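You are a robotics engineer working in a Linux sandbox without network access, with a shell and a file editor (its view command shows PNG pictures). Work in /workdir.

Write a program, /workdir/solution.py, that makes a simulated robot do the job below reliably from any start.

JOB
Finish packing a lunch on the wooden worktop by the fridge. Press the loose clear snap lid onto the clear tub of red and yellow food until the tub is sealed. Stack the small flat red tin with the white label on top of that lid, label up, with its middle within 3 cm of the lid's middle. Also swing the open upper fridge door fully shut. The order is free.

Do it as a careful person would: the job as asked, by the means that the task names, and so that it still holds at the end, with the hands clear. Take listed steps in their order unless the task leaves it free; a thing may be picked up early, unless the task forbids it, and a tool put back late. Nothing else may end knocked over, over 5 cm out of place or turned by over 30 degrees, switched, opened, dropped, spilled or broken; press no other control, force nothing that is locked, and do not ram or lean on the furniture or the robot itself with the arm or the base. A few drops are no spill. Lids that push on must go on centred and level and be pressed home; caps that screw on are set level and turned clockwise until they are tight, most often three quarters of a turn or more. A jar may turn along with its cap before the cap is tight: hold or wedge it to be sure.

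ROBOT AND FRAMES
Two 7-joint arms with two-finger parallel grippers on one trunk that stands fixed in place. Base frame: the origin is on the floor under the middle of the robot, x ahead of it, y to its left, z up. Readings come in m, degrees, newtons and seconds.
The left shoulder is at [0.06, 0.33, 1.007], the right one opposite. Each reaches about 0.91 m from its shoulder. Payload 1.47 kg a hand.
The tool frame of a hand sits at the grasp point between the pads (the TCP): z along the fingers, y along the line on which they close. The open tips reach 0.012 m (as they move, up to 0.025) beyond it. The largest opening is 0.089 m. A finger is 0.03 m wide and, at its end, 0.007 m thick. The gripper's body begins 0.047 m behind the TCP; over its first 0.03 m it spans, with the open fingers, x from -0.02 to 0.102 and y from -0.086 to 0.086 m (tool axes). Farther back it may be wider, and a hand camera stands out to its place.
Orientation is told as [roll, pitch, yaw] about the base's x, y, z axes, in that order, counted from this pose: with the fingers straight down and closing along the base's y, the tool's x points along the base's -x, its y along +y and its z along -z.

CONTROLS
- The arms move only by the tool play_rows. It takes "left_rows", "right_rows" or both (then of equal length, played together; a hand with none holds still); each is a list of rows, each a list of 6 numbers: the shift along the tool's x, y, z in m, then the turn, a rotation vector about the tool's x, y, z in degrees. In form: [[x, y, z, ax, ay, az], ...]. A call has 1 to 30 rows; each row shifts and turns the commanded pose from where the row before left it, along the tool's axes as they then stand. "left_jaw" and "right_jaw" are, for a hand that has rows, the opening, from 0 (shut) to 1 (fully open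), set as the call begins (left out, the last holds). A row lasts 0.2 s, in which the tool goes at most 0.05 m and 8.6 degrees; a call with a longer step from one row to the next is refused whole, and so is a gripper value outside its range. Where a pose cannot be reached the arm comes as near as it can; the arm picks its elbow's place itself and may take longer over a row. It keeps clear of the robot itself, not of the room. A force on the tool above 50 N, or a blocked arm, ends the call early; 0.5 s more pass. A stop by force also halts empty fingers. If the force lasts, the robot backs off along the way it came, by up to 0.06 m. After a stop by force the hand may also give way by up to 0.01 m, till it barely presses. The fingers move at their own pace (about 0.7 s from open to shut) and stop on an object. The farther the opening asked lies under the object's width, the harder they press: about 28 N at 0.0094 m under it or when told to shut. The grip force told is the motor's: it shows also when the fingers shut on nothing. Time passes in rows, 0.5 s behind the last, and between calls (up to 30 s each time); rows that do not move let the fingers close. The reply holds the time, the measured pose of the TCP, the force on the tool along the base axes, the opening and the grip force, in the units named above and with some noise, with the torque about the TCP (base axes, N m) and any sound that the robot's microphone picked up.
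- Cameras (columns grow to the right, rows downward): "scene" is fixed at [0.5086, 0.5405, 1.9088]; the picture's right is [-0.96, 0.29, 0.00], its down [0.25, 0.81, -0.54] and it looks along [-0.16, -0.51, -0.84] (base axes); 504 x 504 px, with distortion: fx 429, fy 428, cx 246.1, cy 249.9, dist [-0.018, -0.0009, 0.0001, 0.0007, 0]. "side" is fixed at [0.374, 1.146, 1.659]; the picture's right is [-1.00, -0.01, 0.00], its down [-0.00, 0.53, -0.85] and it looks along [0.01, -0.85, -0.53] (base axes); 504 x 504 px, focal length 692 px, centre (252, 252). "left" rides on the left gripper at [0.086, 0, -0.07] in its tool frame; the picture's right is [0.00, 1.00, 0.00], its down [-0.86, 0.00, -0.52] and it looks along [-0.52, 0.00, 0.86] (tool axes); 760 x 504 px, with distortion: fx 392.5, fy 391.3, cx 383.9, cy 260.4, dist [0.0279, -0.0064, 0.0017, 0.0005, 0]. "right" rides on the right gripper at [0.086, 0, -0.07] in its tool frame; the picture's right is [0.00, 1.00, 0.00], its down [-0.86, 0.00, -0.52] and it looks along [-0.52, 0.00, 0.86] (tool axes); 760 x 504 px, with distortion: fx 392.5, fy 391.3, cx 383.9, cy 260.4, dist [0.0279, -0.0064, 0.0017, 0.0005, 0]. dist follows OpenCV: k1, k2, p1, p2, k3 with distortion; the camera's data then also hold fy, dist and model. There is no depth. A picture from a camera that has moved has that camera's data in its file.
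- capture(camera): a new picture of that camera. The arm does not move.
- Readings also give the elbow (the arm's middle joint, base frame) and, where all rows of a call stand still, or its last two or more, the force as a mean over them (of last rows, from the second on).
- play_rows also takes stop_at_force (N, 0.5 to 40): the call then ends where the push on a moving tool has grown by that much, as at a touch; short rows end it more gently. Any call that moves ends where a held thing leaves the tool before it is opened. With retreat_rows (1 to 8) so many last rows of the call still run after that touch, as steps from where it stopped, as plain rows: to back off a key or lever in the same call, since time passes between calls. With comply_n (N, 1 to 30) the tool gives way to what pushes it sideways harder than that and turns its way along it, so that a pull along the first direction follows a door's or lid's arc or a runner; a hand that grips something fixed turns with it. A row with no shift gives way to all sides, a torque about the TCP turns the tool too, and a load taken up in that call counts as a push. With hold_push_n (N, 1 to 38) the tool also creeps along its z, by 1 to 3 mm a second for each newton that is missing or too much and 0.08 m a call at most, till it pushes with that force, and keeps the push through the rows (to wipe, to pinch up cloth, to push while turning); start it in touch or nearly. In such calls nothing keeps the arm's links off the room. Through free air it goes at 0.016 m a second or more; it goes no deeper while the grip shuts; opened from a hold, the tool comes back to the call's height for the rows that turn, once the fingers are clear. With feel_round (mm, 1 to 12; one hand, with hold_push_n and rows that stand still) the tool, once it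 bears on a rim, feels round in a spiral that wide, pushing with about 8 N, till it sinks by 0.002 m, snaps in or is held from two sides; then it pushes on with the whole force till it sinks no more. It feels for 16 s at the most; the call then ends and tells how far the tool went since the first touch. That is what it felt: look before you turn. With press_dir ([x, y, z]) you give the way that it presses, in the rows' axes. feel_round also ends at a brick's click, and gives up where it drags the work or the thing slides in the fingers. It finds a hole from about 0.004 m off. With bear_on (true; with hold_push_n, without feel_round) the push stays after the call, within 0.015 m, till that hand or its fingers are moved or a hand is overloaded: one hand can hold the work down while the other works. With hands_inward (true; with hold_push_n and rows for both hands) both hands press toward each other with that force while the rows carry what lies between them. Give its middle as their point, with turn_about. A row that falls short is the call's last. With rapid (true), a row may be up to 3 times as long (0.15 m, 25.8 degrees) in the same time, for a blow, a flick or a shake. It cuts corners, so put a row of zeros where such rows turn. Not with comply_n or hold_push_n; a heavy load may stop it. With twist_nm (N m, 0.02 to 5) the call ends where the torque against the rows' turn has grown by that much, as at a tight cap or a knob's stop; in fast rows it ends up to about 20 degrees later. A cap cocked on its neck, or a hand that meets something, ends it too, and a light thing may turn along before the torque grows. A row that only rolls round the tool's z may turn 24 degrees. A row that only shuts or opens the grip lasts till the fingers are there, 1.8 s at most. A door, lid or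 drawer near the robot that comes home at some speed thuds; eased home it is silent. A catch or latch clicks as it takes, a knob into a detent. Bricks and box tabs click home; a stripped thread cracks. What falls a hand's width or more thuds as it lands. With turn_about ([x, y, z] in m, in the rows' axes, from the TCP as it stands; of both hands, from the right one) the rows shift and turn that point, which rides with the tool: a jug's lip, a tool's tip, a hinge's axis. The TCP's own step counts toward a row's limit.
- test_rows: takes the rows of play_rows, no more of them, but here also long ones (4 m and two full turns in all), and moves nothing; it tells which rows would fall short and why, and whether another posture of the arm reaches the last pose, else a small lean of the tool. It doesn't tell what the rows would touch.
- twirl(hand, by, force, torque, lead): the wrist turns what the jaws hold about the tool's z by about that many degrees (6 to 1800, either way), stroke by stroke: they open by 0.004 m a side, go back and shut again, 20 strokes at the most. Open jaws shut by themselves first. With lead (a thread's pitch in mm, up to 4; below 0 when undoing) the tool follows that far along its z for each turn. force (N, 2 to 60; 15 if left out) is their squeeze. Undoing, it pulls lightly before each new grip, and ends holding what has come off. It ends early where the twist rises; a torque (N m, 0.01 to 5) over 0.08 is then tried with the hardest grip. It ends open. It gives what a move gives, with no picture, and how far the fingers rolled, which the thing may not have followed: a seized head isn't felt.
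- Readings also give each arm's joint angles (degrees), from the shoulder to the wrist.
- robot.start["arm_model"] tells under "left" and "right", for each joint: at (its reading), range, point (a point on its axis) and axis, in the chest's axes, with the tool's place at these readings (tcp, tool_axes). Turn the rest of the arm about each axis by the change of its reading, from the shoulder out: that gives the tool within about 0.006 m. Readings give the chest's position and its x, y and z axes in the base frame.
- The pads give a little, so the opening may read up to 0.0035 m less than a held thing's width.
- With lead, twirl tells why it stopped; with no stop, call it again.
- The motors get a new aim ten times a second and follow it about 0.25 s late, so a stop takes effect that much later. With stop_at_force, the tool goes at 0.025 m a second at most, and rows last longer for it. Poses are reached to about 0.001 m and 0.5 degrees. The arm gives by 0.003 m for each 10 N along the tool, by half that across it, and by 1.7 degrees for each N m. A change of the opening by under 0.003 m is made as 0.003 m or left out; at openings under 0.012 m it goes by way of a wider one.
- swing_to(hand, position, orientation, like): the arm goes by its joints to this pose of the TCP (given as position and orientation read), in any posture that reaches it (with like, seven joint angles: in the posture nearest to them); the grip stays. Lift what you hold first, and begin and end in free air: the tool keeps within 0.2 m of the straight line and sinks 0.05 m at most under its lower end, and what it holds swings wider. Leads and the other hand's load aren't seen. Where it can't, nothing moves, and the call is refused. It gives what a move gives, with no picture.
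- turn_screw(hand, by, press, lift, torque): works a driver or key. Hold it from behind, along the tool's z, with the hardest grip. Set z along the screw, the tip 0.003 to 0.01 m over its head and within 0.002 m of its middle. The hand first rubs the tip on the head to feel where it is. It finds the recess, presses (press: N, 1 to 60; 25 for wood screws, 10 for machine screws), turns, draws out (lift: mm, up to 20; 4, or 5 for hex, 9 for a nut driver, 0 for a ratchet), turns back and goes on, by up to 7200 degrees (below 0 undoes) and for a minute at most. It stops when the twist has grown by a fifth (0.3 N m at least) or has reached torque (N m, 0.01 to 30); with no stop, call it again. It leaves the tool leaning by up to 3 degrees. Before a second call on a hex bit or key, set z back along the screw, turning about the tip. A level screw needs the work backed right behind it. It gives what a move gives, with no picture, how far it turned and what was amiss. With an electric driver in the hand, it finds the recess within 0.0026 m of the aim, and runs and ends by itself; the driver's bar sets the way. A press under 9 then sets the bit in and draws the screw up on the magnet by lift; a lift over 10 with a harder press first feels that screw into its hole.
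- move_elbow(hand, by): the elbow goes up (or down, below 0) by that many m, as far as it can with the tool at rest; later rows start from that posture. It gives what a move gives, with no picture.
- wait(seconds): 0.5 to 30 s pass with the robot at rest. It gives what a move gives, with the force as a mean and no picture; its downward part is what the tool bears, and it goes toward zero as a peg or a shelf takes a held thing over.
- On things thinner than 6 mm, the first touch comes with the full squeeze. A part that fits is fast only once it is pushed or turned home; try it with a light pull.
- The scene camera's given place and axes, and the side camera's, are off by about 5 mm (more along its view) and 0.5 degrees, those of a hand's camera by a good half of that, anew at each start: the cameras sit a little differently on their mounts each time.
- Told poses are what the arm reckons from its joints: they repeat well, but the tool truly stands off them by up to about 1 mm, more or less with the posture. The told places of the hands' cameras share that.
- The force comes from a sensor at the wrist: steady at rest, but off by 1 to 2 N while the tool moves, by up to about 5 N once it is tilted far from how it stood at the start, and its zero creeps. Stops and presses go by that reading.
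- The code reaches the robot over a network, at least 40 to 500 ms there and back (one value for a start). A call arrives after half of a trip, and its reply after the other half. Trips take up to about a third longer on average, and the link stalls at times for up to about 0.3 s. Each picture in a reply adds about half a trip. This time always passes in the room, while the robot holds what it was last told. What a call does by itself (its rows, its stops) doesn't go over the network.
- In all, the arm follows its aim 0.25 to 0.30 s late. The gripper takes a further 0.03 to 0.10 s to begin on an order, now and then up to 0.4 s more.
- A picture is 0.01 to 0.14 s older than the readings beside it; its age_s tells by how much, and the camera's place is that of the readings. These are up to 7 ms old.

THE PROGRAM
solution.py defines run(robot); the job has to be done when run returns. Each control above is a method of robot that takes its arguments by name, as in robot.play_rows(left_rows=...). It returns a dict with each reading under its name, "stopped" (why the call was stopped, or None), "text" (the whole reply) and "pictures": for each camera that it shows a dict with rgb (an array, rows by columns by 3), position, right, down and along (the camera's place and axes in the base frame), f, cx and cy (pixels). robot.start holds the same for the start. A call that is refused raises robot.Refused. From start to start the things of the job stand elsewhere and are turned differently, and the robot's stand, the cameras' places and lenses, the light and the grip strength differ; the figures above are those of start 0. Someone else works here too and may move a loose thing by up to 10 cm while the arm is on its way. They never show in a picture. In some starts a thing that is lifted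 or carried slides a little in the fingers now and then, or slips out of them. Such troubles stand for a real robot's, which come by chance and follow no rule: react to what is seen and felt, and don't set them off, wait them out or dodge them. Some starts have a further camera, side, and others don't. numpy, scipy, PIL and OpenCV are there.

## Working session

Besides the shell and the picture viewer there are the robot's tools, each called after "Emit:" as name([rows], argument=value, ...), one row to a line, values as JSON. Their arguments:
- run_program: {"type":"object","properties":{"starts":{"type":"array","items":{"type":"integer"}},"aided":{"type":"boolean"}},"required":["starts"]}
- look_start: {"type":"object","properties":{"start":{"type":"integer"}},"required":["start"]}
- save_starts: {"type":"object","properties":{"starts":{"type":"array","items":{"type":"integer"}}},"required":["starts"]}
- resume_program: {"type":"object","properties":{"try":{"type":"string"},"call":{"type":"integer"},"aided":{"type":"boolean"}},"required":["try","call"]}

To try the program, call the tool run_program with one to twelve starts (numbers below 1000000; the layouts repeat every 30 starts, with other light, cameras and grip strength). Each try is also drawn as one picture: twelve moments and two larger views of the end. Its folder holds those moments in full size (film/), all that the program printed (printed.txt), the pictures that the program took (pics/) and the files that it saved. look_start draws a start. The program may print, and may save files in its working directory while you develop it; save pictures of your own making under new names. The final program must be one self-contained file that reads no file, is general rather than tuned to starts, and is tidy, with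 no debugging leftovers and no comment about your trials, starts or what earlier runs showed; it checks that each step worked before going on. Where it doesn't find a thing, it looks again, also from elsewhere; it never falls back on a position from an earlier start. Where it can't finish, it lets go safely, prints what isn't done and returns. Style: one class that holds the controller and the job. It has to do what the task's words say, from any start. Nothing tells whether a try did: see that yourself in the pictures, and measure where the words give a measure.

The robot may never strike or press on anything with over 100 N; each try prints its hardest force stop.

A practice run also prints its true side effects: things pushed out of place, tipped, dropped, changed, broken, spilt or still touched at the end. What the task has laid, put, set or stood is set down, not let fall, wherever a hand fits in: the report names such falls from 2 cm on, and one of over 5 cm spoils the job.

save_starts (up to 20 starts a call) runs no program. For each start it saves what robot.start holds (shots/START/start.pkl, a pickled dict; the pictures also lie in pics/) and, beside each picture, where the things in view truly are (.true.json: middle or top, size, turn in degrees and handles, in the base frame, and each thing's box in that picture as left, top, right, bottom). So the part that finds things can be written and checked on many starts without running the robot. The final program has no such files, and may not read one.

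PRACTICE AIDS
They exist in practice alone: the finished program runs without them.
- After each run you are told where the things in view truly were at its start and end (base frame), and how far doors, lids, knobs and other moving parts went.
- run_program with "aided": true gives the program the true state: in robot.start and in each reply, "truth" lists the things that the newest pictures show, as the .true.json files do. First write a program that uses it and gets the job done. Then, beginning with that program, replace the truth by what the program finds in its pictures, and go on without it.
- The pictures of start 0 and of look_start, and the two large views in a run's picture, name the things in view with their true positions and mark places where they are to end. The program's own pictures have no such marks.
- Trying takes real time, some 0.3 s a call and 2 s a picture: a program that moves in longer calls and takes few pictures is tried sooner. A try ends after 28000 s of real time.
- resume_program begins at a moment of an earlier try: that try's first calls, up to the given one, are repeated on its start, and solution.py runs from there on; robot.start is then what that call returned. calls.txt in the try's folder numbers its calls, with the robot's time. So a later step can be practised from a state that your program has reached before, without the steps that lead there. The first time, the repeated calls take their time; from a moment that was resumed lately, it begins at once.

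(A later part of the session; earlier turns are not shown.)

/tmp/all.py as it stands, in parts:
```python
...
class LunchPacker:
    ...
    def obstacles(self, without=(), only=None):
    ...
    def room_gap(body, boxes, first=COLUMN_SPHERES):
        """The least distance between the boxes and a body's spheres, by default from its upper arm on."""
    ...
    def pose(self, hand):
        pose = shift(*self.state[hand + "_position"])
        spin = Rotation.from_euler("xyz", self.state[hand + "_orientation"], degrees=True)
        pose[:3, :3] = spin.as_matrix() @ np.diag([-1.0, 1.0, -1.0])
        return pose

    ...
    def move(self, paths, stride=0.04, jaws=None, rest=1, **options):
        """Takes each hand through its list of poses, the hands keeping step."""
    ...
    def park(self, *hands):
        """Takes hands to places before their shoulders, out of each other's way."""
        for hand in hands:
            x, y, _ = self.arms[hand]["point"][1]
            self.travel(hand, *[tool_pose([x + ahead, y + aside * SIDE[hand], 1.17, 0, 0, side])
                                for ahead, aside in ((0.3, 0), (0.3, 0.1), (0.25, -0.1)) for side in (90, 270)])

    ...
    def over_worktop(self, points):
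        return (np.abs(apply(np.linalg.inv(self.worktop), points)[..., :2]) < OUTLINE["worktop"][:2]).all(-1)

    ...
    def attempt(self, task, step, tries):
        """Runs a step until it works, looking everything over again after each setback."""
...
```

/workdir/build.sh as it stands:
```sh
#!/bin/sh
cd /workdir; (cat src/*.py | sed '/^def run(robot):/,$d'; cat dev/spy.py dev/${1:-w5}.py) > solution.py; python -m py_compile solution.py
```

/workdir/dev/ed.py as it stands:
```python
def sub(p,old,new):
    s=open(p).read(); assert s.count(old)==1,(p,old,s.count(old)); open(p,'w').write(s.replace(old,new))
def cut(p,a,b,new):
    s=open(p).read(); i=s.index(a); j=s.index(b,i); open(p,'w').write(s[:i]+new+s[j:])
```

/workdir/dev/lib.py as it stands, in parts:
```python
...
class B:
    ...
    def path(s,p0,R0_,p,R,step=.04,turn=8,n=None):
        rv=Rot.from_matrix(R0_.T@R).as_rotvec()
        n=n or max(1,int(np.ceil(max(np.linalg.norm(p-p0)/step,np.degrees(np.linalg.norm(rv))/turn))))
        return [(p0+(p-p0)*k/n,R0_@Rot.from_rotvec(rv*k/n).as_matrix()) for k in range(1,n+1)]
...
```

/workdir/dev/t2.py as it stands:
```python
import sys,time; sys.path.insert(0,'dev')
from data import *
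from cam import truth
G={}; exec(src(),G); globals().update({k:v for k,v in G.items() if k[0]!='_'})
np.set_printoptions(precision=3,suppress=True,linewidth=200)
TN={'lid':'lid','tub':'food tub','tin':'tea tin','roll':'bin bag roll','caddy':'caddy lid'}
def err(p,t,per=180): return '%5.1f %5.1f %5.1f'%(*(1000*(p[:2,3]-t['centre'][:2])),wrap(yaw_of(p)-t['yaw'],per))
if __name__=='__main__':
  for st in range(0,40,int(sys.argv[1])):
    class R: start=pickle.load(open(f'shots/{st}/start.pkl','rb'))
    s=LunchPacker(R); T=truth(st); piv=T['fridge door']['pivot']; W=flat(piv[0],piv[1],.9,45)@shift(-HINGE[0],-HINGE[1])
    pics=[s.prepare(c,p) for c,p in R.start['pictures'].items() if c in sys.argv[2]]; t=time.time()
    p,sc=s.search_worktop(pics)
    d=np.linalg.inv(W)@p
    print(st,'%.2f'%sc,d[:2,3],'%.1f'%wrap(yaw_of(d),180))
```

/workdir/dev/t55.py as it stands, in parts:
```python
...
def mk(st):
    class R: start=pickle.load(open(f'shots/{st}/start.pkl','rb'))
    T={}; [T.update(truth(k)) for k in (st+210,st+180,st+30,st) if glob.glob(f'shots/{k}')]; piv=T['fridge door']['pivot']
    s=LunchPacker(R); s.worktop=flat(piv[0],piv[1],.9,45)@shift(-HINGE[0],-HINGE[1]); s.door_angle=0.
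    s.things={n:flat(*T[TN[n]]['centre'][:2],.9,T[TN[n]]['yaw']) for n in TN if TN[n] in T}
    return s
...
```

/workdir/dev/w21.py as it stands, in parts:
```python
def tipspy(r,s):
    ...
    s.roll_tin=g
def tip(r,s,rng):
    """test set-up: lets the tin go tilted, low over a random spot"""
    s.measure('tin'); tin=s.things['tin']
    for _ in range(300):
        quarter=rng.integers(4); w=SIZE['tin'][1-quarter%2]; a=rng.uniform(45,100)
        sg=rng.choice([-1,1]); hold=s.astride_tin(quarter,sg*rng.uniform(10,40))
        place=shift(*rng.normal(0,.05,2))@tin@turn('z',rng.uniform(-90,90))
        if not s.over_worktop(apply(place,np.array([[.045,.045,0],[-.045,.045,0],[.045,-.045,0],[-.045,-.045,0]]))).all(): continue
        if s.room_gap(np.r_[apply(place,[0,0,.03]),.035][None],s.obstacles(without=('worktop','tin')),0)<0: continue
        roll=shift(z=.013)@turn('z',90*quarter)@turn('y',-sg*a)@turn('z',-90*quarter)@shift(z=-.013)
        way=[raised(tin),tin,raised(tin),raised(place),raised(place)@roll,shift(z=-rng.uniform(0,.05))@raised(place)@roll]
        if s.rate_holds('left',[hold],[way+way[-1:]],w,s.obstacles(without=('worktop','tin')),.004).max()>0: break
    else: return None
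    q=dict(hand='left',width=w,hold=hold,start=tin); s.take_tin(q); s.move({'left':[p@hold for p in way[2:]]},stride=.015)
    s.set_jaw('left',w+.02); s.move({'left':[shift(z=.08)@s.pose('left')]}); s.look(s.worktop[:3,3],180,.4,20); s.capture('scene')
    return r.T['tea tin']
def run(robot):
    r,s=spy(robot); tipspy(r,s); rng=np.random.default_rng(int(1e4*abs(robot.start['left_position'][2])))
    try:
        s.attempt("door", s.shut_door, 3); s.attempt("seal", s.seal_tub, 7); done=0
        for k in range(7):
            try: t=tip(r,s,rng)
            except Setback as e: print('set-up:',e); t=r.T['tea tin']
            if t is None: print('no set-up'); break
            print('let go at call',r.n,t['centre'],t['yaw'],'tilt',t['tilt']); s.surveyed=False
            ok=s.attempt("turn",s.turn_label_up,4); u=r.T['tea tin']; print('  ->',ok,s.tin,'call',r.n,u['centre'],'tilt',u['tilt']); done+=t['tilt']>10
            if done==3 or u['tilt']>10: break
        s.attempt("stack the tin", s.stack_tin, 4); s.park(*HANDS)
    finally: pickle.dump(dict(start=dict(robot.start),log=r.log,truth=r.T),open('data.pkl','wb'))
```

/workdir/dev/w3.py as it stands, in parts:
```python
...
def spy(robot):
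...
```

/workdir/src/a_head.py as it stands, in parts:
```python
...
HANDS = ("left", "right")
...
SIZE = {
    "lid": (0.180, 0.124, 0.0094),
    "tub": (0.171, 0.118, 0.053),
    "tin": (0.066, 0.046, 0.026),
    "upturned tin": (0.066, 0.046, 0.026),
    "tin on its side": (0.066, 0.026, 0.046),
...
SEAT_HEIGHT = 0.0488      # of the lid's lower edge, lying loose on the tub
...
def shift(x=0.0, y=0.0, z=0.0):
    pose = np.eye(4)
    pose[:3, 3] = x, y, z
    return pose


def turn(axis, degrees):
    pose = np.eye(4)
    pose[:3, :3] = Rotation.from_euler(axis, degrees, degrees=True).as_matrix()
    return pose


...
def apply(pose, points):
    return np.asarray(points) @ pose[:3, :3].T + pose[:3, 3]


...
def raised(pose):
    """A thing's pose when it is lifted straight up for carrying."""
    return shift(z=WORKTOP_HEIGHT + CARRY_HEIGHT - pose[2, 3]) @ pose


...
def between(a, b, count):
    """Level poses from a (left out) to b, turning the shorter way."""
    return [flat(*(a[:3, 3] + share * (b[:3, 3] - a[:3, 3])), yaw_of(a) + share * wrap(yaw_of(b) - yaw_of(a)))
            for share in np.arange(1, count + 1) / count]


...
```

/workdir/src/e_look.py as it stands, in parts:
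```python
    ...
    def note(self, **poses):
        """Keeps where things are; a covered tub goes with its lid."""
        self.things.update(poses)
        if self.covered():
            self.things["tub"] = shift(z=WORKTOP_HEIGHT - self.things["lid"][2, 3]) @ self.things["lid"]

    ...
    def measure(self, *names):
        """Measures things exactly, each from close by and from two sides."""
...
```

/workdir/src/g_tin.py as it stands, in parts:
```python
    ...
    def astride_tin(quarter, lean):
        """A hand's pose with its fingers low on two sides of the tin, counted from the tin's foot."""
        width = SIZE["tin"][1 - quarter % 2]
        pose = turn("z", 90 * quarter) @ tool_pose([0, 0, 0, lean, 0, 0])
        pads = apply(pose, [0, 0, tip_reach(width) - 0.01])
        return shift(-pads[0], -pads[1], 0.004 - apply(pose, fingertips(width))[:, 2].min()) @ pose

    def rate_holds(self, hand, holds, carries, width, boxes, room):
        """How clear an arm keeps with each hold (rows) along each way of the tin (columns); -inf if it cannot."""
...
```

Emit:
run_program(starts=[379,380,381,382,383,384,385,386], aided=true)

```text
start 379: the program ran to its end; ended at 259 s after 140 calls; force stops 0; side effects: none; picture: runs/070_start379/film.png
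truly, at the start (base frame, m): fridge door middle [0.669, -0.622, 1.262], turned to 35.0 degrees (shut 0.0, open 112.0); food tub middle [0.446, 0.216, 0.927], turned -128.0 degrees; tea tin middle [0.552, 0.318, 0.913], turned -56.0 degrees; lid middle [0.332, 0.332, 0.905], turned 45.0 degrees; caddy lid middle [0.717, 0.259, 0.968], turned 45.0 degrees
truly, at the end (base frame, m): fridge door middle [0.755, -0.471, 1.262], turned to 0.0 degrees (shut 0.0, open 112.0); food tub middle [0.447, 0.215, 0.927], turned -128.0 degrees; tea tin middle [0.447, 0.217, 0.97], turned -56.0 degrees; lid middle [0.447, 0.215, 0.952], turned 52.0 degrees; bin bag roll middle [0.59, 0.4, 0.922], turned 135.0 degrees; caddy lid middle [0.717, 0.259, 0.968], turned 45.0 degrees; tea bag caddy middle [0.717, 0.259, 0.931], turned 45.0 degrees
truly, parts that move: fridge door turns from 0 (shut) to 112 (open) degrees: 35 at the start, -0 to 35 on the way, 0 at the end; warming drawer knob turns from 0 (shut) to 80 (open) degrees: 0 at the start, 0 to 0 on the way, 0 at the end; minute timer knob turns from 0 (shut) to 300 (open) degrees: 0 at the start, 0 to 0 on the way, 0 at the end; contact grill lid turns from 0 (shut) to 98 (open) degrees: -0 at the start, -0 to -0 on the way, -0 at the end
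no set-up

start 380: the program ran to its end; ended at 228 s after 135 calls; force stops 0; side effects: none; picture: runs/070_start380/film.png
truly, at the start (base frame, m): fridge door middle [0.669, -0.622, 1.262], turned to 35.0 degrees (shut 0.0, open 112.0); food tub middle [0.542, 0.167, 0.927], turned 37.0 degrees; tea tin middle [0.678, 0.035, 0.913], turned -138.0 degrees; lid middle [0.332, 0.332, 0.905], turned 45.0 degrees
truly, at the end (base frame, m): fridge door middle [0.755, -0.471, 1.262], turned to 0.0 degrees (shut 0.0, open 112.0); food tub middle [0.543, 0.166, 0.927], turned 37.0 degrees; tea tin middle [0.543, 0.165, 0.97], turned -138.0 degrees; lid middle [0.543, 0.166, 0.952], turned 37.0 degrees; bin bag roll middle [0.633, 0.357, 0.922], turned 135.0 degrees
truly, parts that move: fridge door turns from 0 (shut) to 112 (open) degrees: 35 at the start, -0 to 35 on the way, 0 at the end
no set-up

start 381: the program ran to its end; ended at 229 s after 135 calls; force stops 0; side effects: none; picture: runs/070_start381/film.png
truly, at the start (base frame, m): fridge door middle [0.669, -0.622, 1.262], turned to 35.0 degrees (shut 0.0, open 112.0); food tub middle [0.487, 0.221, 0.927], turned 45.0 degrees; tea tin middle [0.658, 0.044, 0.913], turned 39.0 degrees; lid middle [0.332, 0.332, 0.905], turned 45.0 degrees
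truly, at the end (base frame, m): fridge door middle [0.755, -0.471, 1.262], turned to 0.0 degrees (shut 0.0, open 112.0); food tub middle [0.487, 0.22, 0.927], turned 45.0 degrees; tea tin middle [0.486, 0.219, 0.97], turned 39.0 degrees; lid middle [0.487, 0.22, 0.952], turned 46.0 degrees; bin bag roll middle [0.628, 0.362, 0.922], turned 135.0 degrees
truly, parts that move: fridge door turns from 0 (shut) to 112 (open) degrees: 35 at the start, -0 to 35 on the way, 0 at the end; kettle lid turns from 0 (shut) to 82 (open) degrees: -0 at the start, -0 to -0 on the way, -0 at the end; warming drawer knob turns from 0 (shut) to 80 (open) degrees: -0 at the start, -0 to -0 on the way, -0 at the end; contact grill lid turns from 0 (shut) to 98 (open) degrees: -0 at the start, -0 to -0 on the way, -0 at the end
no set-up

start 382: the program ran to its end; ended at 605 s after 307 calls; force stops 0; side effects: none; picture: runs/070_start382/film.png
truly, at the start (base frame, m): fridge door middle [0.669, -0.622, 1.262], turned to 35.0 degrees (shut 0.0, open 112.0); food tub middle [0.519, 0.283, 0.927], turned 129.0 degrees; tea tin middle [0.604, 0.08, 0.913], turned 16.0 degrees; lid middle [0.332, 0.332, 0.905], turned 45.0 degrees
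truly, at the end (base frame, m): fridge door middle [0.755, -0.471, 1.262], turned to -0.0 degrees (shut 0.0, open 112.0); food tub middle [0.491, 0.241, 0.927], turned 124.0 degrees; tea tin middle [0.492, 0.239, 0.97], turned -100.0 degrees; lid middle [0.491, 0.241, 0.952], turned -55.0 degrees; bin bag roll middle [0.616, 0.374, 0.922], turned 135.0 degrees; caddy lid middle [0.743, 0.232, 0.968], turned 45.0 degrees
truly, parts that move: fridge door turns from 0 (shut) to 112 (open) degrees: 35 at the start, -0 to 35 on the way, -0 at the end; kettle lid turns from 0 (shut) to 82 (open) degrees: -0 at the start, -0 to -0 on the way, -0 at the end; minute timer knob turns from 0 (shut) to 300 (open) degrees: 0 at the start, 0 to 0 on the way, 0 at the end; warming drawer knob turns from 0 (shut) to 80 (open) degrees: 0 at the start, 0 to 0 on the way, 0 at the end; grill knob turns from 0 (shut) to 160 (open) degrees: -0 at the start, -0 to -0 on the way, -0 at the end
Setback (seal): the fingers met something beside the lid
let go at call 190 [0.584, 0.104, 0.913] -59.0 tilt 0
  -> True tin call 199 [0.584, 0.104, 0.913] tilt 0
no set-up
Setback (stack the tin): the tin slipped out
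Setback (stack the tin): the tin slipped out

start 383: the program ran to its end; ended at 267 s after 144 calls; force stops 0; side effects: none; picture: runs/070_start383/film.png
truly, at the start (base frame, m): fridge door middle [0.669, -0.693, 1.262], turned to 35.0 degrees (shut 0.0, open 112.0); food tub middle [0.491, 0.152, 0.927], turned -9.0 degrees; tea tin middle [0.579, -0.053, 0.913], turned -51.0 degrees; lid middle [0.332, 0.262, 0.905], turned 45.0 degrees; bin bag roll middle [0.627, 0.245, 0.922], turned 135.0 degrees; caddy lid middle [0.755, 0.104, 0.968], turned 45.0 degrees; tea bag caddy middle [0.755, 0.104, 0.931], turned 45.0 degrees
truly, at the end (base frame, m): fridge door middle [0.755, -0.542, 1.262], turned to 0.0 degrees (shut 0.0, open 112.0); food tub middle [0.501, 0.139, 0.927], turned -8.0 degrees; tea tin middle [0.502, 0.14, 0.97], turned -52.0 degrees; lid middle [0.501, 0.139, 0.952], turned -7.0 degrees; bin bag roll middle [0.627, 0.245, 0.922], turned 135.0 degrees
truly, parts that move: fridge door turns from 0 (shut) to 112 (open) degrees: 35 at the start, -0 to 35 on the way, 0 at the end
no set-up

start 384: the program ran to its end; ended at 499 s after 255 calls; force stops 0; side effects: none; picture: runs/070_start384/film.png
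truly, at the start (base frame, m): fridge door middle [0.669, -0.622, 1.262], turned to 35.0 degrees (shut 0.0, open 112.0); food tub middle [0.47, 0.225, 0.927], turned 80.0 degrees; tea tin middle [0.617, 0.114, 0.913], turned 81.0 degrees; lid middle [0.332, 0.332, 0.905], turned 45.0 degrees
truly, at the end (base frame, m): fridge door middle [0.755, -0.471, 1.262], turned to 0.0 degrees (shut 0.0, open 112.0); food tub middle [0.483, 0.222, 0.927], turned 84.0 degrees; tea tin middle [0.485, 0.223, 0.97], turned 56.0 degrees; lid middle [0.483, 0.222, 0.952], turned 83.0 degrees; bin bag roll middle [0.606, 0.384, 0.922], turned 135.0 degrees; caddy lid middle [0.733, 0.242, 0.968], turned 45.0 degrees
truly, parts that move: fridge door turns from 0 (shut) to 112 (open) degrees: 35 at the start, -0 to 35 on the way, 0 at the end
let go at call 111 [0.551, 0.04, 0.913] 87.0 tilt 0
  -> True tin call 120 [0.551, 0.04, 0.913] tilt 0
no set-up
Setback (stack the tin): the tin slipped out
Setback (stack the tin): the tin slipped out
Setback (stack the tin): the tin is no longer where it was

start 385: the program ran to its end; ended at 222 s after 130 calls; force stops 0; side effects: none; picture: runs/070_start385/film.png
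truly, at the start (base frame, m): fridge door middle [0.669, -0.622, 1.262], turned to 35.0 degrees (shut 0.0, open 112.0); food tub middle [0.484, 0.223, 0.927], turned 45.0 degrees; tea tin middle [0.522, 0.076, 0.913], turned -52.0 degrees; lid middle [0.332, 0.332, 0.905], turned 45.0 degrees; bin bag roll middle [0.626, 0.364, 0.922], turned 135.0 degrees
truly, at the end (base frame, m): fridge door middle [0.755, -0.471, 1.262], turned to 0.0 degrees (shut 0.0, open 112.0); food tub middle [0.483, 0.222, 0.927], turned 45.0 degrees; tea tin middle [0.483, 0.222, 0.97], turned -53.0 degrees; lid middle [0.483, 0.222, 0.952], turned 44.0 degrees; bin bag roll middle [0.626, 0.364, 0.922], turned 135.0 degrees; utensil unit top drawer middle [0.505, 0.346, 0.767], slid to 0.0 (shut 0.0, open 0.384)
truly, parts that move: fridge door turns from 0 (shut) to 112 (open) degrees: 35 at the start, -0 to 35 on the way, 0 at the end; utensil unit top drawer slides from 0 (shut) to 384 (open) mm: 0 at the start, 0 to 0 on the way, 0 at the end; contact grill lid turns from 0 (shut) to 98 (open) degrees: -0 at the start, -0 to -0 on the way, -0 at the end
no set-up

start 386: the program ran to its end; ended at 234 s after 132 calls; force stops 0; side effects: none; picture: runs/070_start386/film.png
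truly, at the start (base frame, m): fridge door middle [0.669, -0.622, 1.262], turned to 35.0 degrees (shut 0.0, open 112.0); food tub middle [0.421, 0.189, 0.927], turned 44.0 degrees; tea tin middle [0.593, 0.095, 0.913], turned -113.0 degrees; lid middle [0.332, 0.332, 0.905], turned 45.0 degrees
truly, at the end (base frame, m): fridge door middle [0.755, -0.471, 1.262], turned to 0.0 degrees (shut 0.0, open 112.0); food tub middle [0.422, 0.189, 0.927], turned 44.0 degrees; tea tin middle [0.423, 0.188, 0.97], turned -113.0 degrees; lid middle [0.422, 0.189, 0.952], turned 44.0 degrees; bin bag roll middle [0.607, 0.296, 0.922], turned 135.0 degrees
truly, parts that move: fridge door turns from 0 (shut) to 112 (open) degrees: 35 at the start, -0 to 35 on the way, 0 at the end
no set-up
```

```bash
cd /workdir; python - <<'EOF'
import sys; sys.path.insert(0,'dev')
from ed import *
w='dev/w21.py'
cut(w,"def tip(r","    q=dict(hand",'''def tipway(s,rng):
    tin=s.things['tin']
    for _ in range(600):
        quarter=rng.integers(4); w=SIZE['tin'][1-quarter%2]; a=rng.uniform(72,115)
        sg=rng.choice([-1,1]); hold=s.astride_tin(quarter,sg*rng.uniform(25,55))
        place=shift(*rng.normal(0,.07,2))@tin@turn('z',rng.uniform(-170,170))
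        if not s.over_worktop(apply(place,np.array([[.045,.045,0],[-.045,.045,0],[.045,-.045,0],[-.045,-.045,0]]))).all(): continue
        if s.room_gap(np.r_[apply(place,[0,0,.03]),.035][None],s.obstacles(without=('worktop','tin')),0)<0: continue
        roll=lambda a:shift(z=.013)@turn('z',90*quarter)@turn('y',-sg*a)@turn('z',-90*quarter)@shift(z=-.013)
        way=[raised(tin),tin,raised(tin),*between(raised(tin),raised(place),6),*[raised(place)@roll(a*k/5) for k in range(1,6)],shift(z=-rng.uniform(0,.05))@raised(place)@roll(a)]
        if s.rate_holds('left',[hold],[way+way[-1:]],w,s.obstacles(without=('worktop','tin')),.004).max()>0: return w,hold,way
def tip(r,s,rng):
    """test set-up: lets the tin go tilted, low over a random spot"""
    s.measure('tin'); tin=s.things['tin']; got=tipway(s,rng)
    if not got: return None
    w,hold,way=got
''')
s=open(w).read(); i=s.index("def run(robot):")
open(w,'w').write(s[:i]+'''def run(robot):
    r,s=spy(robot); tipspy(r,s); rng=np.random.default_rng(int(1e4*abs(robot.start['left_position'][2]))+SEED)
    try:
        if robot.start['t']<1: s.attempt("door", s.shut_door, 3); s.attempt("seal", s.seal_tub, 7)
        else: s.door_angle=0.; s.lid_handled=True; s.attempt("look",lambda:None,2)
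        done=0
        for k in range(10):
            try: t=tip(r,s,rng)
            except Setback as e: print('set-up:',e); s.move({'left':[shift(z=.08)@s.pose('left')]}); t=r.T['tea tin']
            if t is None: print('no set-up'); break
            print('let go at call',r.n,t['centre'],t['yaw'],'tilt',t['tilt'],end=''); s.surveyed=False
            ok=s.attempt("turn",s.turn_label_up,4); u=r.T['tea tin']; print('  ->',ok,s.tin,'call',r.n,u['centre'],'tilt',u['tilt']); done+=t['tilt']>10
            if done==4 or u['tilt']>10 or u['centre'][2]<.8: break
        s.attempt("stack the tin", s.stack_tin, 4); s.park(*HANDS)
    finally: pickle.dump(dict(start=dict(robot.start),log=r.log,truth=r.T),open('data.pkl','wb'))
SEED=0
''')
EOF
cat > dev/t68.py <<'EOF'
from t55 import *
exec(open('dev/w21.py').read()); rng=np.random.default_rng(0)
for st in (0,3,4,5,7,8,9,15,16,18,19,20,22,23,24,25,26):
    s=mk(st); s.note(lid=s.things['tub']@shift(z=SEAT_HEIGHT)); t=time.time(); print(st,tipway(s,rng) is not None,'%.0f'%(time.time()-t),end=' | ')
EOF
python dev/t68.py; ./build.sh w21
```

```text
0 False 3 | 3 True 2 | 4 False 3 | 5 True 3 | 7 True 0 | 8 True 1 | 9 False 3 | 15 True 2 | 16 True 1 | 18 True 1 | 19 False 4 | 20 False 2 | 22 True 1 | 23 False 3 | 24 True 1 | 25 False 4 | 26 True 1 | 
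```

```bash
cd /workdir; sed -i 's/for _ in range(600):/for _ in range(2500):/' dev/w21.py; ./build.sh w21
```

```text
(no output)
```

Emit:
run_program(starts=[393,395,397,398,405,406,408,416], aided=true)

```text
start 393: the program ran to its end; ended at 1400 s after 547 calls; force stops 0; side effects: none; picture: runs/071_start393/film.png
truly, at the start (base frame, m): fridge door middle [0.634, -0.587, 1.262], turned to 35.0 degrees (shut 0.0, open 112.0); food tub middle [0.473, 0.319, 0.927], turned -136.0 degrees; tea tin middle [0.588, 0.229, 0.913], turned 178.0 degrees; lid middle [0.297, 0.368, 0.905], turned 45.0 degrees; caddy lid middle [0.697, 0.279, 0.968], turned 45.0 degrees; bin bag roll middle [0.569, 0.421, 0.922], turned 135.0 degrees; tea bag caddy middle [0.697, 0.279, 0.931], turned 45.0 degrees
truly, at the end (base frame, m): fridge door middle [0.72, -0.436, 1.262], turned to 0.0 degrees (shut 0.0, open 112.0); food tub middle [0.474, 0.318, 0.927], turned -136.0 degrees; tea tin middle [0.475, 0.319, 0.97], turned -42.0 degrees; lid middle [0.474, 0.318, 0.952], turned 44.0 degrees; bin bag roll middle [0.569, 0.421, 0.922], turned 135.0 degrees; caddy lid middle [0.697, 0.279, 0.968], turned 45.0 degrees; utensil unit top drawer middle [0.469, 0.381, 0.767], slid to 0.0 (shut 0.0, open 0.384); tea bag caddy middle [0.697, 0.279, 0.931], turned 45.0 degrees
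truly, parts that move: fridge door turns from 0 (shut) to 112 (open) degrees: 35 at the start, -0 to 35 on the way, 0 at the end; utensil unit top drawer slides from 0 (shut) to 384 (open) mm: 0 at the start, 0 to 0 on the way, 0 at the end; tea cupboard door turns from 0 (shut) to 88 (open) degrees: 0 at the start, 0 to 0 on the way, 0 at the end; minute timer knob turns from 0 (shut) to 300 (open) degrees: 0 at the start, 0 to 0 on the way, 0 at the end; warming drawer knob turns from 0 (shut) to 80 (open) degrees: 0 at the start, 0 to 0 on the way, 0 at the end
let go at call 114 [0.537, 0.111, 0.913] 117.0 tilt 180  -> True tin call 186 [0.541, 0.111, 0.913] tilt 0
let go at call 207 [0.489, 0.2, 0.913] -68.0 tilt 180  -> True tin call 301 [0.51, 0.16, 0.913] tilt 0
let go at call 324 [0.557, 0.138, 0.954] -65.0 tilt 81  -> True tin call 395 [0.511, 0.1, 0.913] tilt 0
let go at call 415 [0.488, 0.151, 0.968] -32.0 tilt 73  -> True tin call 509 [0.522, 0.162, 0.913] tilt 0

start 395: the program ran to its end; ended at 348 s after 188 calls; force stops 0; side effects: none; picture: runs/071_start395/film.png
truly, at the start (base frame, m): fridge door middle [0.634, -0.587, 1.262], turned to 35.0 degrees (shut 0.0, open 112.0); food tub middle [0.461, 0.25, 0.927], turned 101.0 degrees; tea tin middle [0.653, 0.213, 0.913], turned -47.0 degrees; lid middle [0.297, 0.368, 0.905], turned 45.0 degrees; bin bag roll middle [0.633, 0.392, 0.922], turned 135.0 degrees; caddy lid middle [0.76, 0.251, 0.968], turned 45.0 degrees
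truly, at the end (base frame, m): fridge door middle [0.72, -0.436, 1.262], turned to -0.0 degrees (shut 0.0, open 112.0); food tub middle [0.515, 0.198, 0.927], turned 95.0 degrees; tea tin middle [0.516, 0.199, 0.97], turned -47.0 degrees; lid middle [0.515, 0.198, 0.952], turned 95.0 degrees; bin bag roll middle [0.633, 0.392, 0.922], turned 135.0 degrees; utensil unit top drawer middle [0.469, 0.381, 0.767], slid to 0.0 (shut 0.0, open 0.384)
truly, parts that move: fridge door turns from 0 (shut) to 112 (open) degrees: 35 at the start, -0 to 35 on the way, -0 at the end; utensil unit top drawer slides from 0 (shut) to 384 (open) mm: 0 at the start, 0 to 0 on the way, 0 at the end; tea cupboard door turns from 0 (shut) to 88 (open) degrees: 0 at the start, 0 to 0 on the way, 0 at the end; minute timer knob turns from 0 (shut) to 300 (open) degrees: 0 at the start, 0 to 0 on the way, 0 at the end; warming drawer knob turns from 0 (shut) to 80 (open) degrees: 0 at the start, 0 to 0 on the way, 0 at the end; contact grill dial turns from 0 (shut) to 160 (open) degrees: 0 at the start, 0 to 0 on the way, 0 at the end; utensil unit middle drawer slides from 0 (shut) to 384 (open) mm: 0 at the start, 0 to 0 on the way, 0 at the end; contact grill lid turns from 0 (shut) to 98 (open) degrees: -0 at the start, -0 to -0 on the way, -0 at the end
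no set-up

start 397: the program ran to its end; ended at 1258 s after 544 calls; force stops 0; side effects: none; picture: runs/071_start397/film.png
truly, at the start (base frame, m): fridge door middle [0.669, -0.622, 1.262], turned to 35.0 degrees (shut 0.0, open 112.0); food tub middle [0.453, 0.199, 0.927], turned -53.0 degrees; tea tin middle [0.602, 0.094, 0.913], turned -101.0 degrees; lid middle [0.332, 0.332, 0.905], turned 45.0 degrees; bin bag roll middle [0.63, 0.36, 0.922], turned 135.0 degrees; caddy lid middle [0.757, 0.218, 0.968], turned 45.0 degrees
truly, at the end (base frame, m): fridge door middle [0.755, -0.471, 1.262], turned to 0.0 degrees (shut 0.0, open 112.0); food tub middle [0.454, 0.2, 0.927], turned -52.0 degrees; tea tin middle [0.454, 0.2, 0.97], turned 123.0 degrees; lid middle [0.454, 0.2, 0.952], turned 127.0 degrees; bin bag roll middle [0.63, 0.36, 0.922], turned 135.0 degrees; utensil unit top drawer middle [0.505, 0.346, 0.767], slid to 0.0 (shut 0.0, open 0.384)
truly, parts that move: fridge door turns from 0 (shut) to 112 (open) degrees: 35 at the start, -0 to 35 on the way, 0 at the end; utensil unit top drawer slides from 0 (shut) to 384 (open) mm: 0 at the start, 0 to 0 on the way, 0 at the end; kettle lid turns from 0 (shut) to 82 (open) degrees: -0 at the start, -0 to -0 on the way, -0 at the end; utensil unit middle drawer slides from 0 (shut) to 384 (open) mm: 0 at the start, 0 to 0 on the way, 0 at the end
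let go at call 115 [0.565, 0.033, 0.933] -62.0 tilt 90  -> True tin call 154 [0.566, 0.033, 0.913] tilt 0
let go at call 173 [0.559, 0.037, 0.913] -150.0 tilt 0  -> True tin call 182 [0.559, 0.037, 0.913] tilt 0
let go at call 203 [0.591, 0.105, 0.969] -103.0 tilt 85  -> True tin call 297 [0.609, 0.116, 0.913] tilt 0
let go at call 319 [0.603, 0.136, 0.923] 145.0 tilt 90  -> True tin call 383 [0.624, 0.119, 0.913] tilt 0
let go at call 405 [0.602, 0.041, 0.913] 150.0 tilt 180  -> True tin call 475 [0.604, 0.039, 0.913] tilt 0
Setback (stack the tin): the tin slipped out

start 398: the program ran to its end; ended at 1263 s after 505 calls; force stops 0; side effects: none; picture: runs/071_start398/film.png
truly, at the start (base frame, m): fridge door middle [0.704, -0.657, 1.262], turned to 35.0 degrees (shut 0.0, open 112.0); food tub middle [0.537, 0.201, 0.927], turned 107.0 degrees; tea tin middle [0.617, -0.053, 0.913], turned -7.0 degrees; lid middle [0.368, 0.297, 0.905], turned 45.0 degrees
truly, at the end (base frame, m): fridge door middle [0.791, -0.506, 1.262], turned to -0.0 degrees (shut 0.0, open 112.0); food tub middle [0.546, 0.196, 0.927], turned 107.0 degrees; tea tin middle [0.546, 0.195, 0.97], turned 129.0 degrees; lid middle [0.546, 0.196, 0.952], turned 107.0 degrees; bin bag roll middle [0.654, 0.271, 0.922], turned 135.0 degrees; utensil unit top drawer middle [0.54, 0.311, 0.767], slid to 0.0 (shut 0.0, open 0.384); minute timer knob middle [0.528, 0.639, 0.889], turned to 0.0 degrees (shut 0.0, open 300.0)
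truly, parts that move: fridge door turns from 0 (shut) to 112 (open) degrees: 35 at the start, -0 to 35 on the way, -0 at the end; utensil unit top drawer slides from 0 (shut) to 384 (open) mm: 0 at the start, 0 to 0 on the way, 0 at the end; kettle lid turns from 0 (shut) to 82 (open) degrees: -0 at the start, -0 to -0 on the way, -0 at the end; minute timer knob turns from 0 (shut) to 300 (open) degrees: 0 at the start, 0 to 0 on the way, 0 at the end
set-up: the fingers met something beside the tin
let go at call 105 [0.639, 0.007, 0.913] -6.0 tilt 0  -> True tin call 116 [0.639, 0.007, 0.913] tilt 0
let go at call 137 [0.654, -0.024, 0.923] 132.0 tilt 90  -> True tin call 175 [0.614, -0.023, 0.913] tilt 0
let go at call 195 [0.646, 0.1, 0.913] 159.0 tilt 180  -> True tin call 319 [0.63, 0.037, 0.913] tilt 0
let go at call 340 [0.603, 0.051, 0.933] -112.0 tilt 90  -> True tin call 376 [0.602, 0.046, 0.913] tilt 0
let go at call 397 [0.626, 0.081, 0.913] 55.0 tilt 180  -> True tin call 467 [0.602, 0.011, 0.913] tilt 0

start 405: the program ran to its end; ended at 1146 s after 488 calls; force stops 0; side effects: none; picture: runs/071_start405/film.png
truly, at the start (base frame, m): fridge door middle [0.634, -0.587, 1.262], turned to 35.0 degrees (shut 0.0, open 112.0); food tub middle [0.444, 0.318, 0.927], turned -138.0 degrees; tea tin middle [0.612, 0.112, 0.913], turned -134.0 degrees; lid middle [0.297, 0.368, 0.905], turned 45.0 degrees; caddy lid middle [0.692, 0.284, 0.968], turned 45.0 degrees; tea bag caddy middle [0.692, 0.284, 0.931], turned 45.0 degrees; bin bag roll middle [0.564, 0.426, 0.922], turned 135.0 degrees
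truly, at the end (base frame, m): fridge door middle [0.72, -0.436, 1.262], turned to 0.0 degrees (shut 0.0, open 112.0); food tub middle [0.445, 0.318, 0.927], turned -138.0 degrees; tea tin middle [0.445, 0.317, 0.97], turned 10.0 degrees; lid middle [0.445, 0.318, 0.952], turned 42.0 degrees; bin bag roll middle [0.564, 0.426, 0.922], turned 135.0 degrees; caddy lid middle [0.692, 0.284, 0.968], turned 45.0 degrees; tea bag caddy middle [0.692, 0.285, 0.931], turned 45.0 degrees; utensil unit top drawer middle [0.469, 0.381, 0.767], slid to 0.0 (shut 0.0, open 0.384)
truly, parts that move: fridge door turns from 0 (shut) to 112 (open) degrees: 35 at the start, -0 to 35 on the way, 0 at the end; utensil unit top drawer slides from 0 (shut) to 384 (open) mm: 0 at the start, 0 to 0 on the way, 0 at the end; warming drawer knob turns from 0 (shut) to 80 (open) degrees: -0 at the start, -0 to -0 on the way, -0 at the end; utensil unit middle drawer slides from 0 (shut) to 384 (open) mm: 0 at the start, 0 to 0 on the way, 0 at the end; minute timer knob turns from 0 (shut) to 300 (open) degrees: 0 at the start, 0 to 0 on the way, 0 at the end; contact grill dial turns from 0 (shut) to 160 (open) degrees: 0 at the start, 0 to 0 on the way, 0 at the end
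let go at call 112 [0.608, 0.23, 0.923] 90.0 tilt 90  -> True tin call 175 [0.57, 0.19, 0.913] tilt 0
let go at call 195 [0.575, 0.108, 0.913] -88.0 tilt 180  -> True tin call 267 [0.574, 0.105, 0.913] tilt 0
let go at call 288 [0.48, 0.052, 0.913] 139.0 tilt 0  -> True tin call 297 [0.48, 0.052, 0.913] tilt 0
let go at call 318 [0.616, 0.181, 0.923] 165.0 tilt 90  -> True tin call 357 [0.602, 0.18, 0.913] tilt 0
let go at call 379 [0.468, 0.067, 0.913] -122.0 tilt 0  -> True tin call 388 [0.468, 0.067, 0.913] tilt 0
let go at call 410 [0.514, 0.148, 0.933] -170.0 tilt 90  -> True tin call 450 [0.515, 0.146, 0.913] tilt 0

start 406: the program ran to its end; ended at 1173 s after 460 calls; force stops 0; side effects: none; picture: runs/071_start406/film.png
truly, at the start (base frame, m): fridge door middle [0.669, -0.622, 1.262], turned to 35.0 degrees (shut 0.0, open 112.0); food tub middle [0.491, 0.269, 0.927], turned -145.0 degrees; tea tin middle [0.663, 0.156, 0.913], turned 157.0 degrees; lid middle [0.332, 0.332, 0.905], turned 45.0 degrees; caddy lid middle [0.726, 0.25, 0.968], turned 45.0 degrees
truly, at the end (base frame, m): fridge door middle [0.755, -0.471, 1.262], turned to 0.0 degrees (shut 0.0, open 112.0); food tub middle [0.491, 0.268, 0.927], turned -145.0 degrees; tea tin middle [0.491, 0.268, 0.97], turned 77.0 degrees; lid middle [0.491, 0.268, 0.952], turned 35.0 degrees; bin bag roll middle [0.598, 0.392, 0.922], turned 135.0 degrees; caddy lid middle [0.726, 0.25, 0.968], turned 45.0 degrees
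truly, parts that move: fridge door turns from 0 (shut) to 112 (open) degrees: 35 at the start, -0 to 35 on the way, 0 at the end; contact grill dial turns from 0 (shut) to 160 (open) degrees: 0 at the start, 0 to 0 on the way, 0 at the end; warming drawer knob turns from 0 (shut) to 80 (open) degrees: 0 at the start, 0 to 0 on the way, 0 at the end; contact grill lid turns from 0 (shut) to 98 (open) degrees: -0 at the start, -0 to -0 on the way, -0 at the end
let go at call 114 [0.528, 0.078, 0.923] 149.0 tilt 90  -> True tin call 154 [0.525, 0.08, 0.913] tilt 0
let go at call 174 [0.488, 0.072, 0.913] -114.0 tilt 0  -> True tin call 183 [0.488, 0.072, 0.913] tilt 0
let go at call 204 [0.585, 0.077, 0.933] -48.0 tilt 90  -> True tin call 245 [0.584, 0.077, 0.913] tilt 0
let go at call 264 [0.585, 0.159, 0.913] 38.0 tilt 180  -> True tin call 335 [0.588, 0.164, 0.913] tilt 0
let go at call 356 [0.622, 0.201, 0.933] -104.0 tilt 90  -> True tin call 420 [0.602, 0.187, 0.913] tilt 0

start 408: the program ran to its end; ended at 1517 s after 556 calls; force stops 0; side effects: herb tin tipped; herb tin on the floor; herb tin was dropped, not set down; picture: runs/071_start408/film.png
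truly, at the start (base frame, m): fridge door middle [0.669, -0.622, 1.262], turned to 35.0 degrees (shut 0.0, open 112.0); food tub middle [0.525, 0.176, 0.927], turned 16.0 degrees; tea tin middle [0.573, -0.005, 0.913], turned -156.0 degrees; lid middle [0.332, 0.332, 0.905], turned 45.0 degrees; caddy lid middle [0.742, 0.162, 0.968], turned 45.0 degrees; bin bag roll middle [0.615, 0.303, 0.922], turned 135.0 degrees; tea bag caddy middle [0.742, 0.162, 0.931], turned 45.0 degrees
truly, at the end (base frame, m): fridge door middle [0.755, -0.471, 1.262], turned to 0.0 degrees (shut 0.0, open 112.0); food tub middle [0.527, 0.175, 0.927], turned 16.0 degrees; tea tin middle [0.242, 0.142, 0.023], turned -128.0 degrees; lid middle [0.527, 0.175, 0.952], turned 16.0 degrees; bin bag roll middle [0.615, 0.303, 0.922], turned 135.0 degrees; utensil unit top drawer middle [0.505, 0.346, 0.767], slid to 0.0 (shut 0.0, open 0.384)
truly, parts that move: fridge door turns from 0 (shut) to 112 (open) degrees: 35 at the start, -0 to 35 on the way, 0 at the end; utensil unit top drawer slides from 0 (shut) to 384 (open) mm: 0 at the start, 0 to 0 on the way, 0 at the end; minute timer knob turns from 0 (shut) to 300 (open) degrees: 0 at the start, 0 to 0 on the way, 0 at the end; utensil unit middle drawer slides from 0 (shut) to 384 (open) mm: 0 at the start, 0 to 0 on the way, 0 at the end; warming drawer knob turns from 0 (shut) to 80 (open) degrees: -0 at the start, -0 to -0 on the way, -0 at the end; contact grill dial turns from 0 (shut) to 160 (open) degrees: 0 at the start, 0 to 0 on the way, 0 at the end
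let go at call 112 [0.611, 0.11, 0.913] 36.0 tilt 180Setback (turn): the tin was not caught
  -> True tin call 255 [0.564, 0.033, 0.913] tilt 0
let go at call 276 [0.565, 0.081, 0.933] 169.0 tilt 90  -> True tin call 356 [0.565, 0.042, 0.913] tilt 0
let go at call 377 [0.242, 0.142, 0.023] -128.0 tilt 90  -> True tin call 403 [0.242, 0.142, 0.023] tilt 90
Setback (stack the tin): the lid or the tin could not be measured
Setback (stack the tin): the lid or the tin could not be measured
Setback (stack the tin): the lid or the tin could not be measured
NOT DONE (stack the tin): the lid or the tin could not be measured

start 416: the program ran to its end; ended at 1060 s after 436 calls; force stops 0; side effects: herb tin tipped; herb tin on the floor; herb tin was dropped, not set down; picture: runs/071_start416/film.png
truly, at the start (base frame, m): fridge door middle [0.669, -0.622, 1.262], turned to 35.0 degrees (shut 0.0, open 112.0); food tub middle [0.421, 0.189, 0.927], turned 44.0 degrees; tea tin middle [0.593, 0.095, 0.913], turned -113.0 degrees; lid middle [0.332, 0.332, 0.905], turned 45.0 degrees; bin bag roll middle [0.607, 0.296, 0.922], turned 135.0 degrees; caddy lid middle [0.734, 0.154, 0.968], turned 45.0 degrees
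truly, at the end (base frame, m): fridge door middle [0.755, -0.471, 1.262], turned to 0.0 degrees (shut 0.0, open 112.0); food tub middle [0.439, 0.238, 0.927], turned 45.0 degrees; tea tin middle [0.278, 0.149, 0.013], turned 110.0 degrees; lid middle [0.439, 0.238, 0.952], turned 45.0 degrees; bin bag roll middle [0.607, 0.296, 0.922], turned 135.0 degrees; utensil unit top drawer middle [0.505, 0.346, 0.767], slid to 0.0 (shut 0.0, open 0.384)
truly, parts that move: fridge door turns from 0 (shut) to 112 (open) degrees: 35 at the start, -0 to 35 on the way, 0 at the end; utensil unit top drawer slides from 0 (shut) to 384 (open) mm: 0 at the start, 0 to 0 on the way, 0 at the end; utensil unit middle drawer slides from 0 (shut) to 384 (open) mm: 0 at the start, 0 to 0 on the way, 0 at the end; contact grill lid turns from 0 (shut) to 98 (open) degrees: -0 at the start, -0 to -0 on the way, -0 at the end
let go at call 163 [0.533, 0.14, 0.933] -148.0 tilt 90  -> True tin call 203 [0.532, 0.141, 0.913] tilt 0
let go at call 224 [0.546, 0.122, 0.913] -177.0 tilt 0  -> True tin call 233 [0.546, 0.122, 0.913] tilt 0
let go at call 253 [0.278, 0.149, 0.013] 110.0 tilt 180  -> True tin call 279 [0.278, 0.149, 0.013] tilt 180
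Setback (stack the tin): the lid or the tin could not be measured
Setback (stack the tin): the lid or the tin could not be measured
Setback (stack the tin): the lid or the tin could not be measured
NOT DONE (stack the tin): the lid or the tin could not be measured
```

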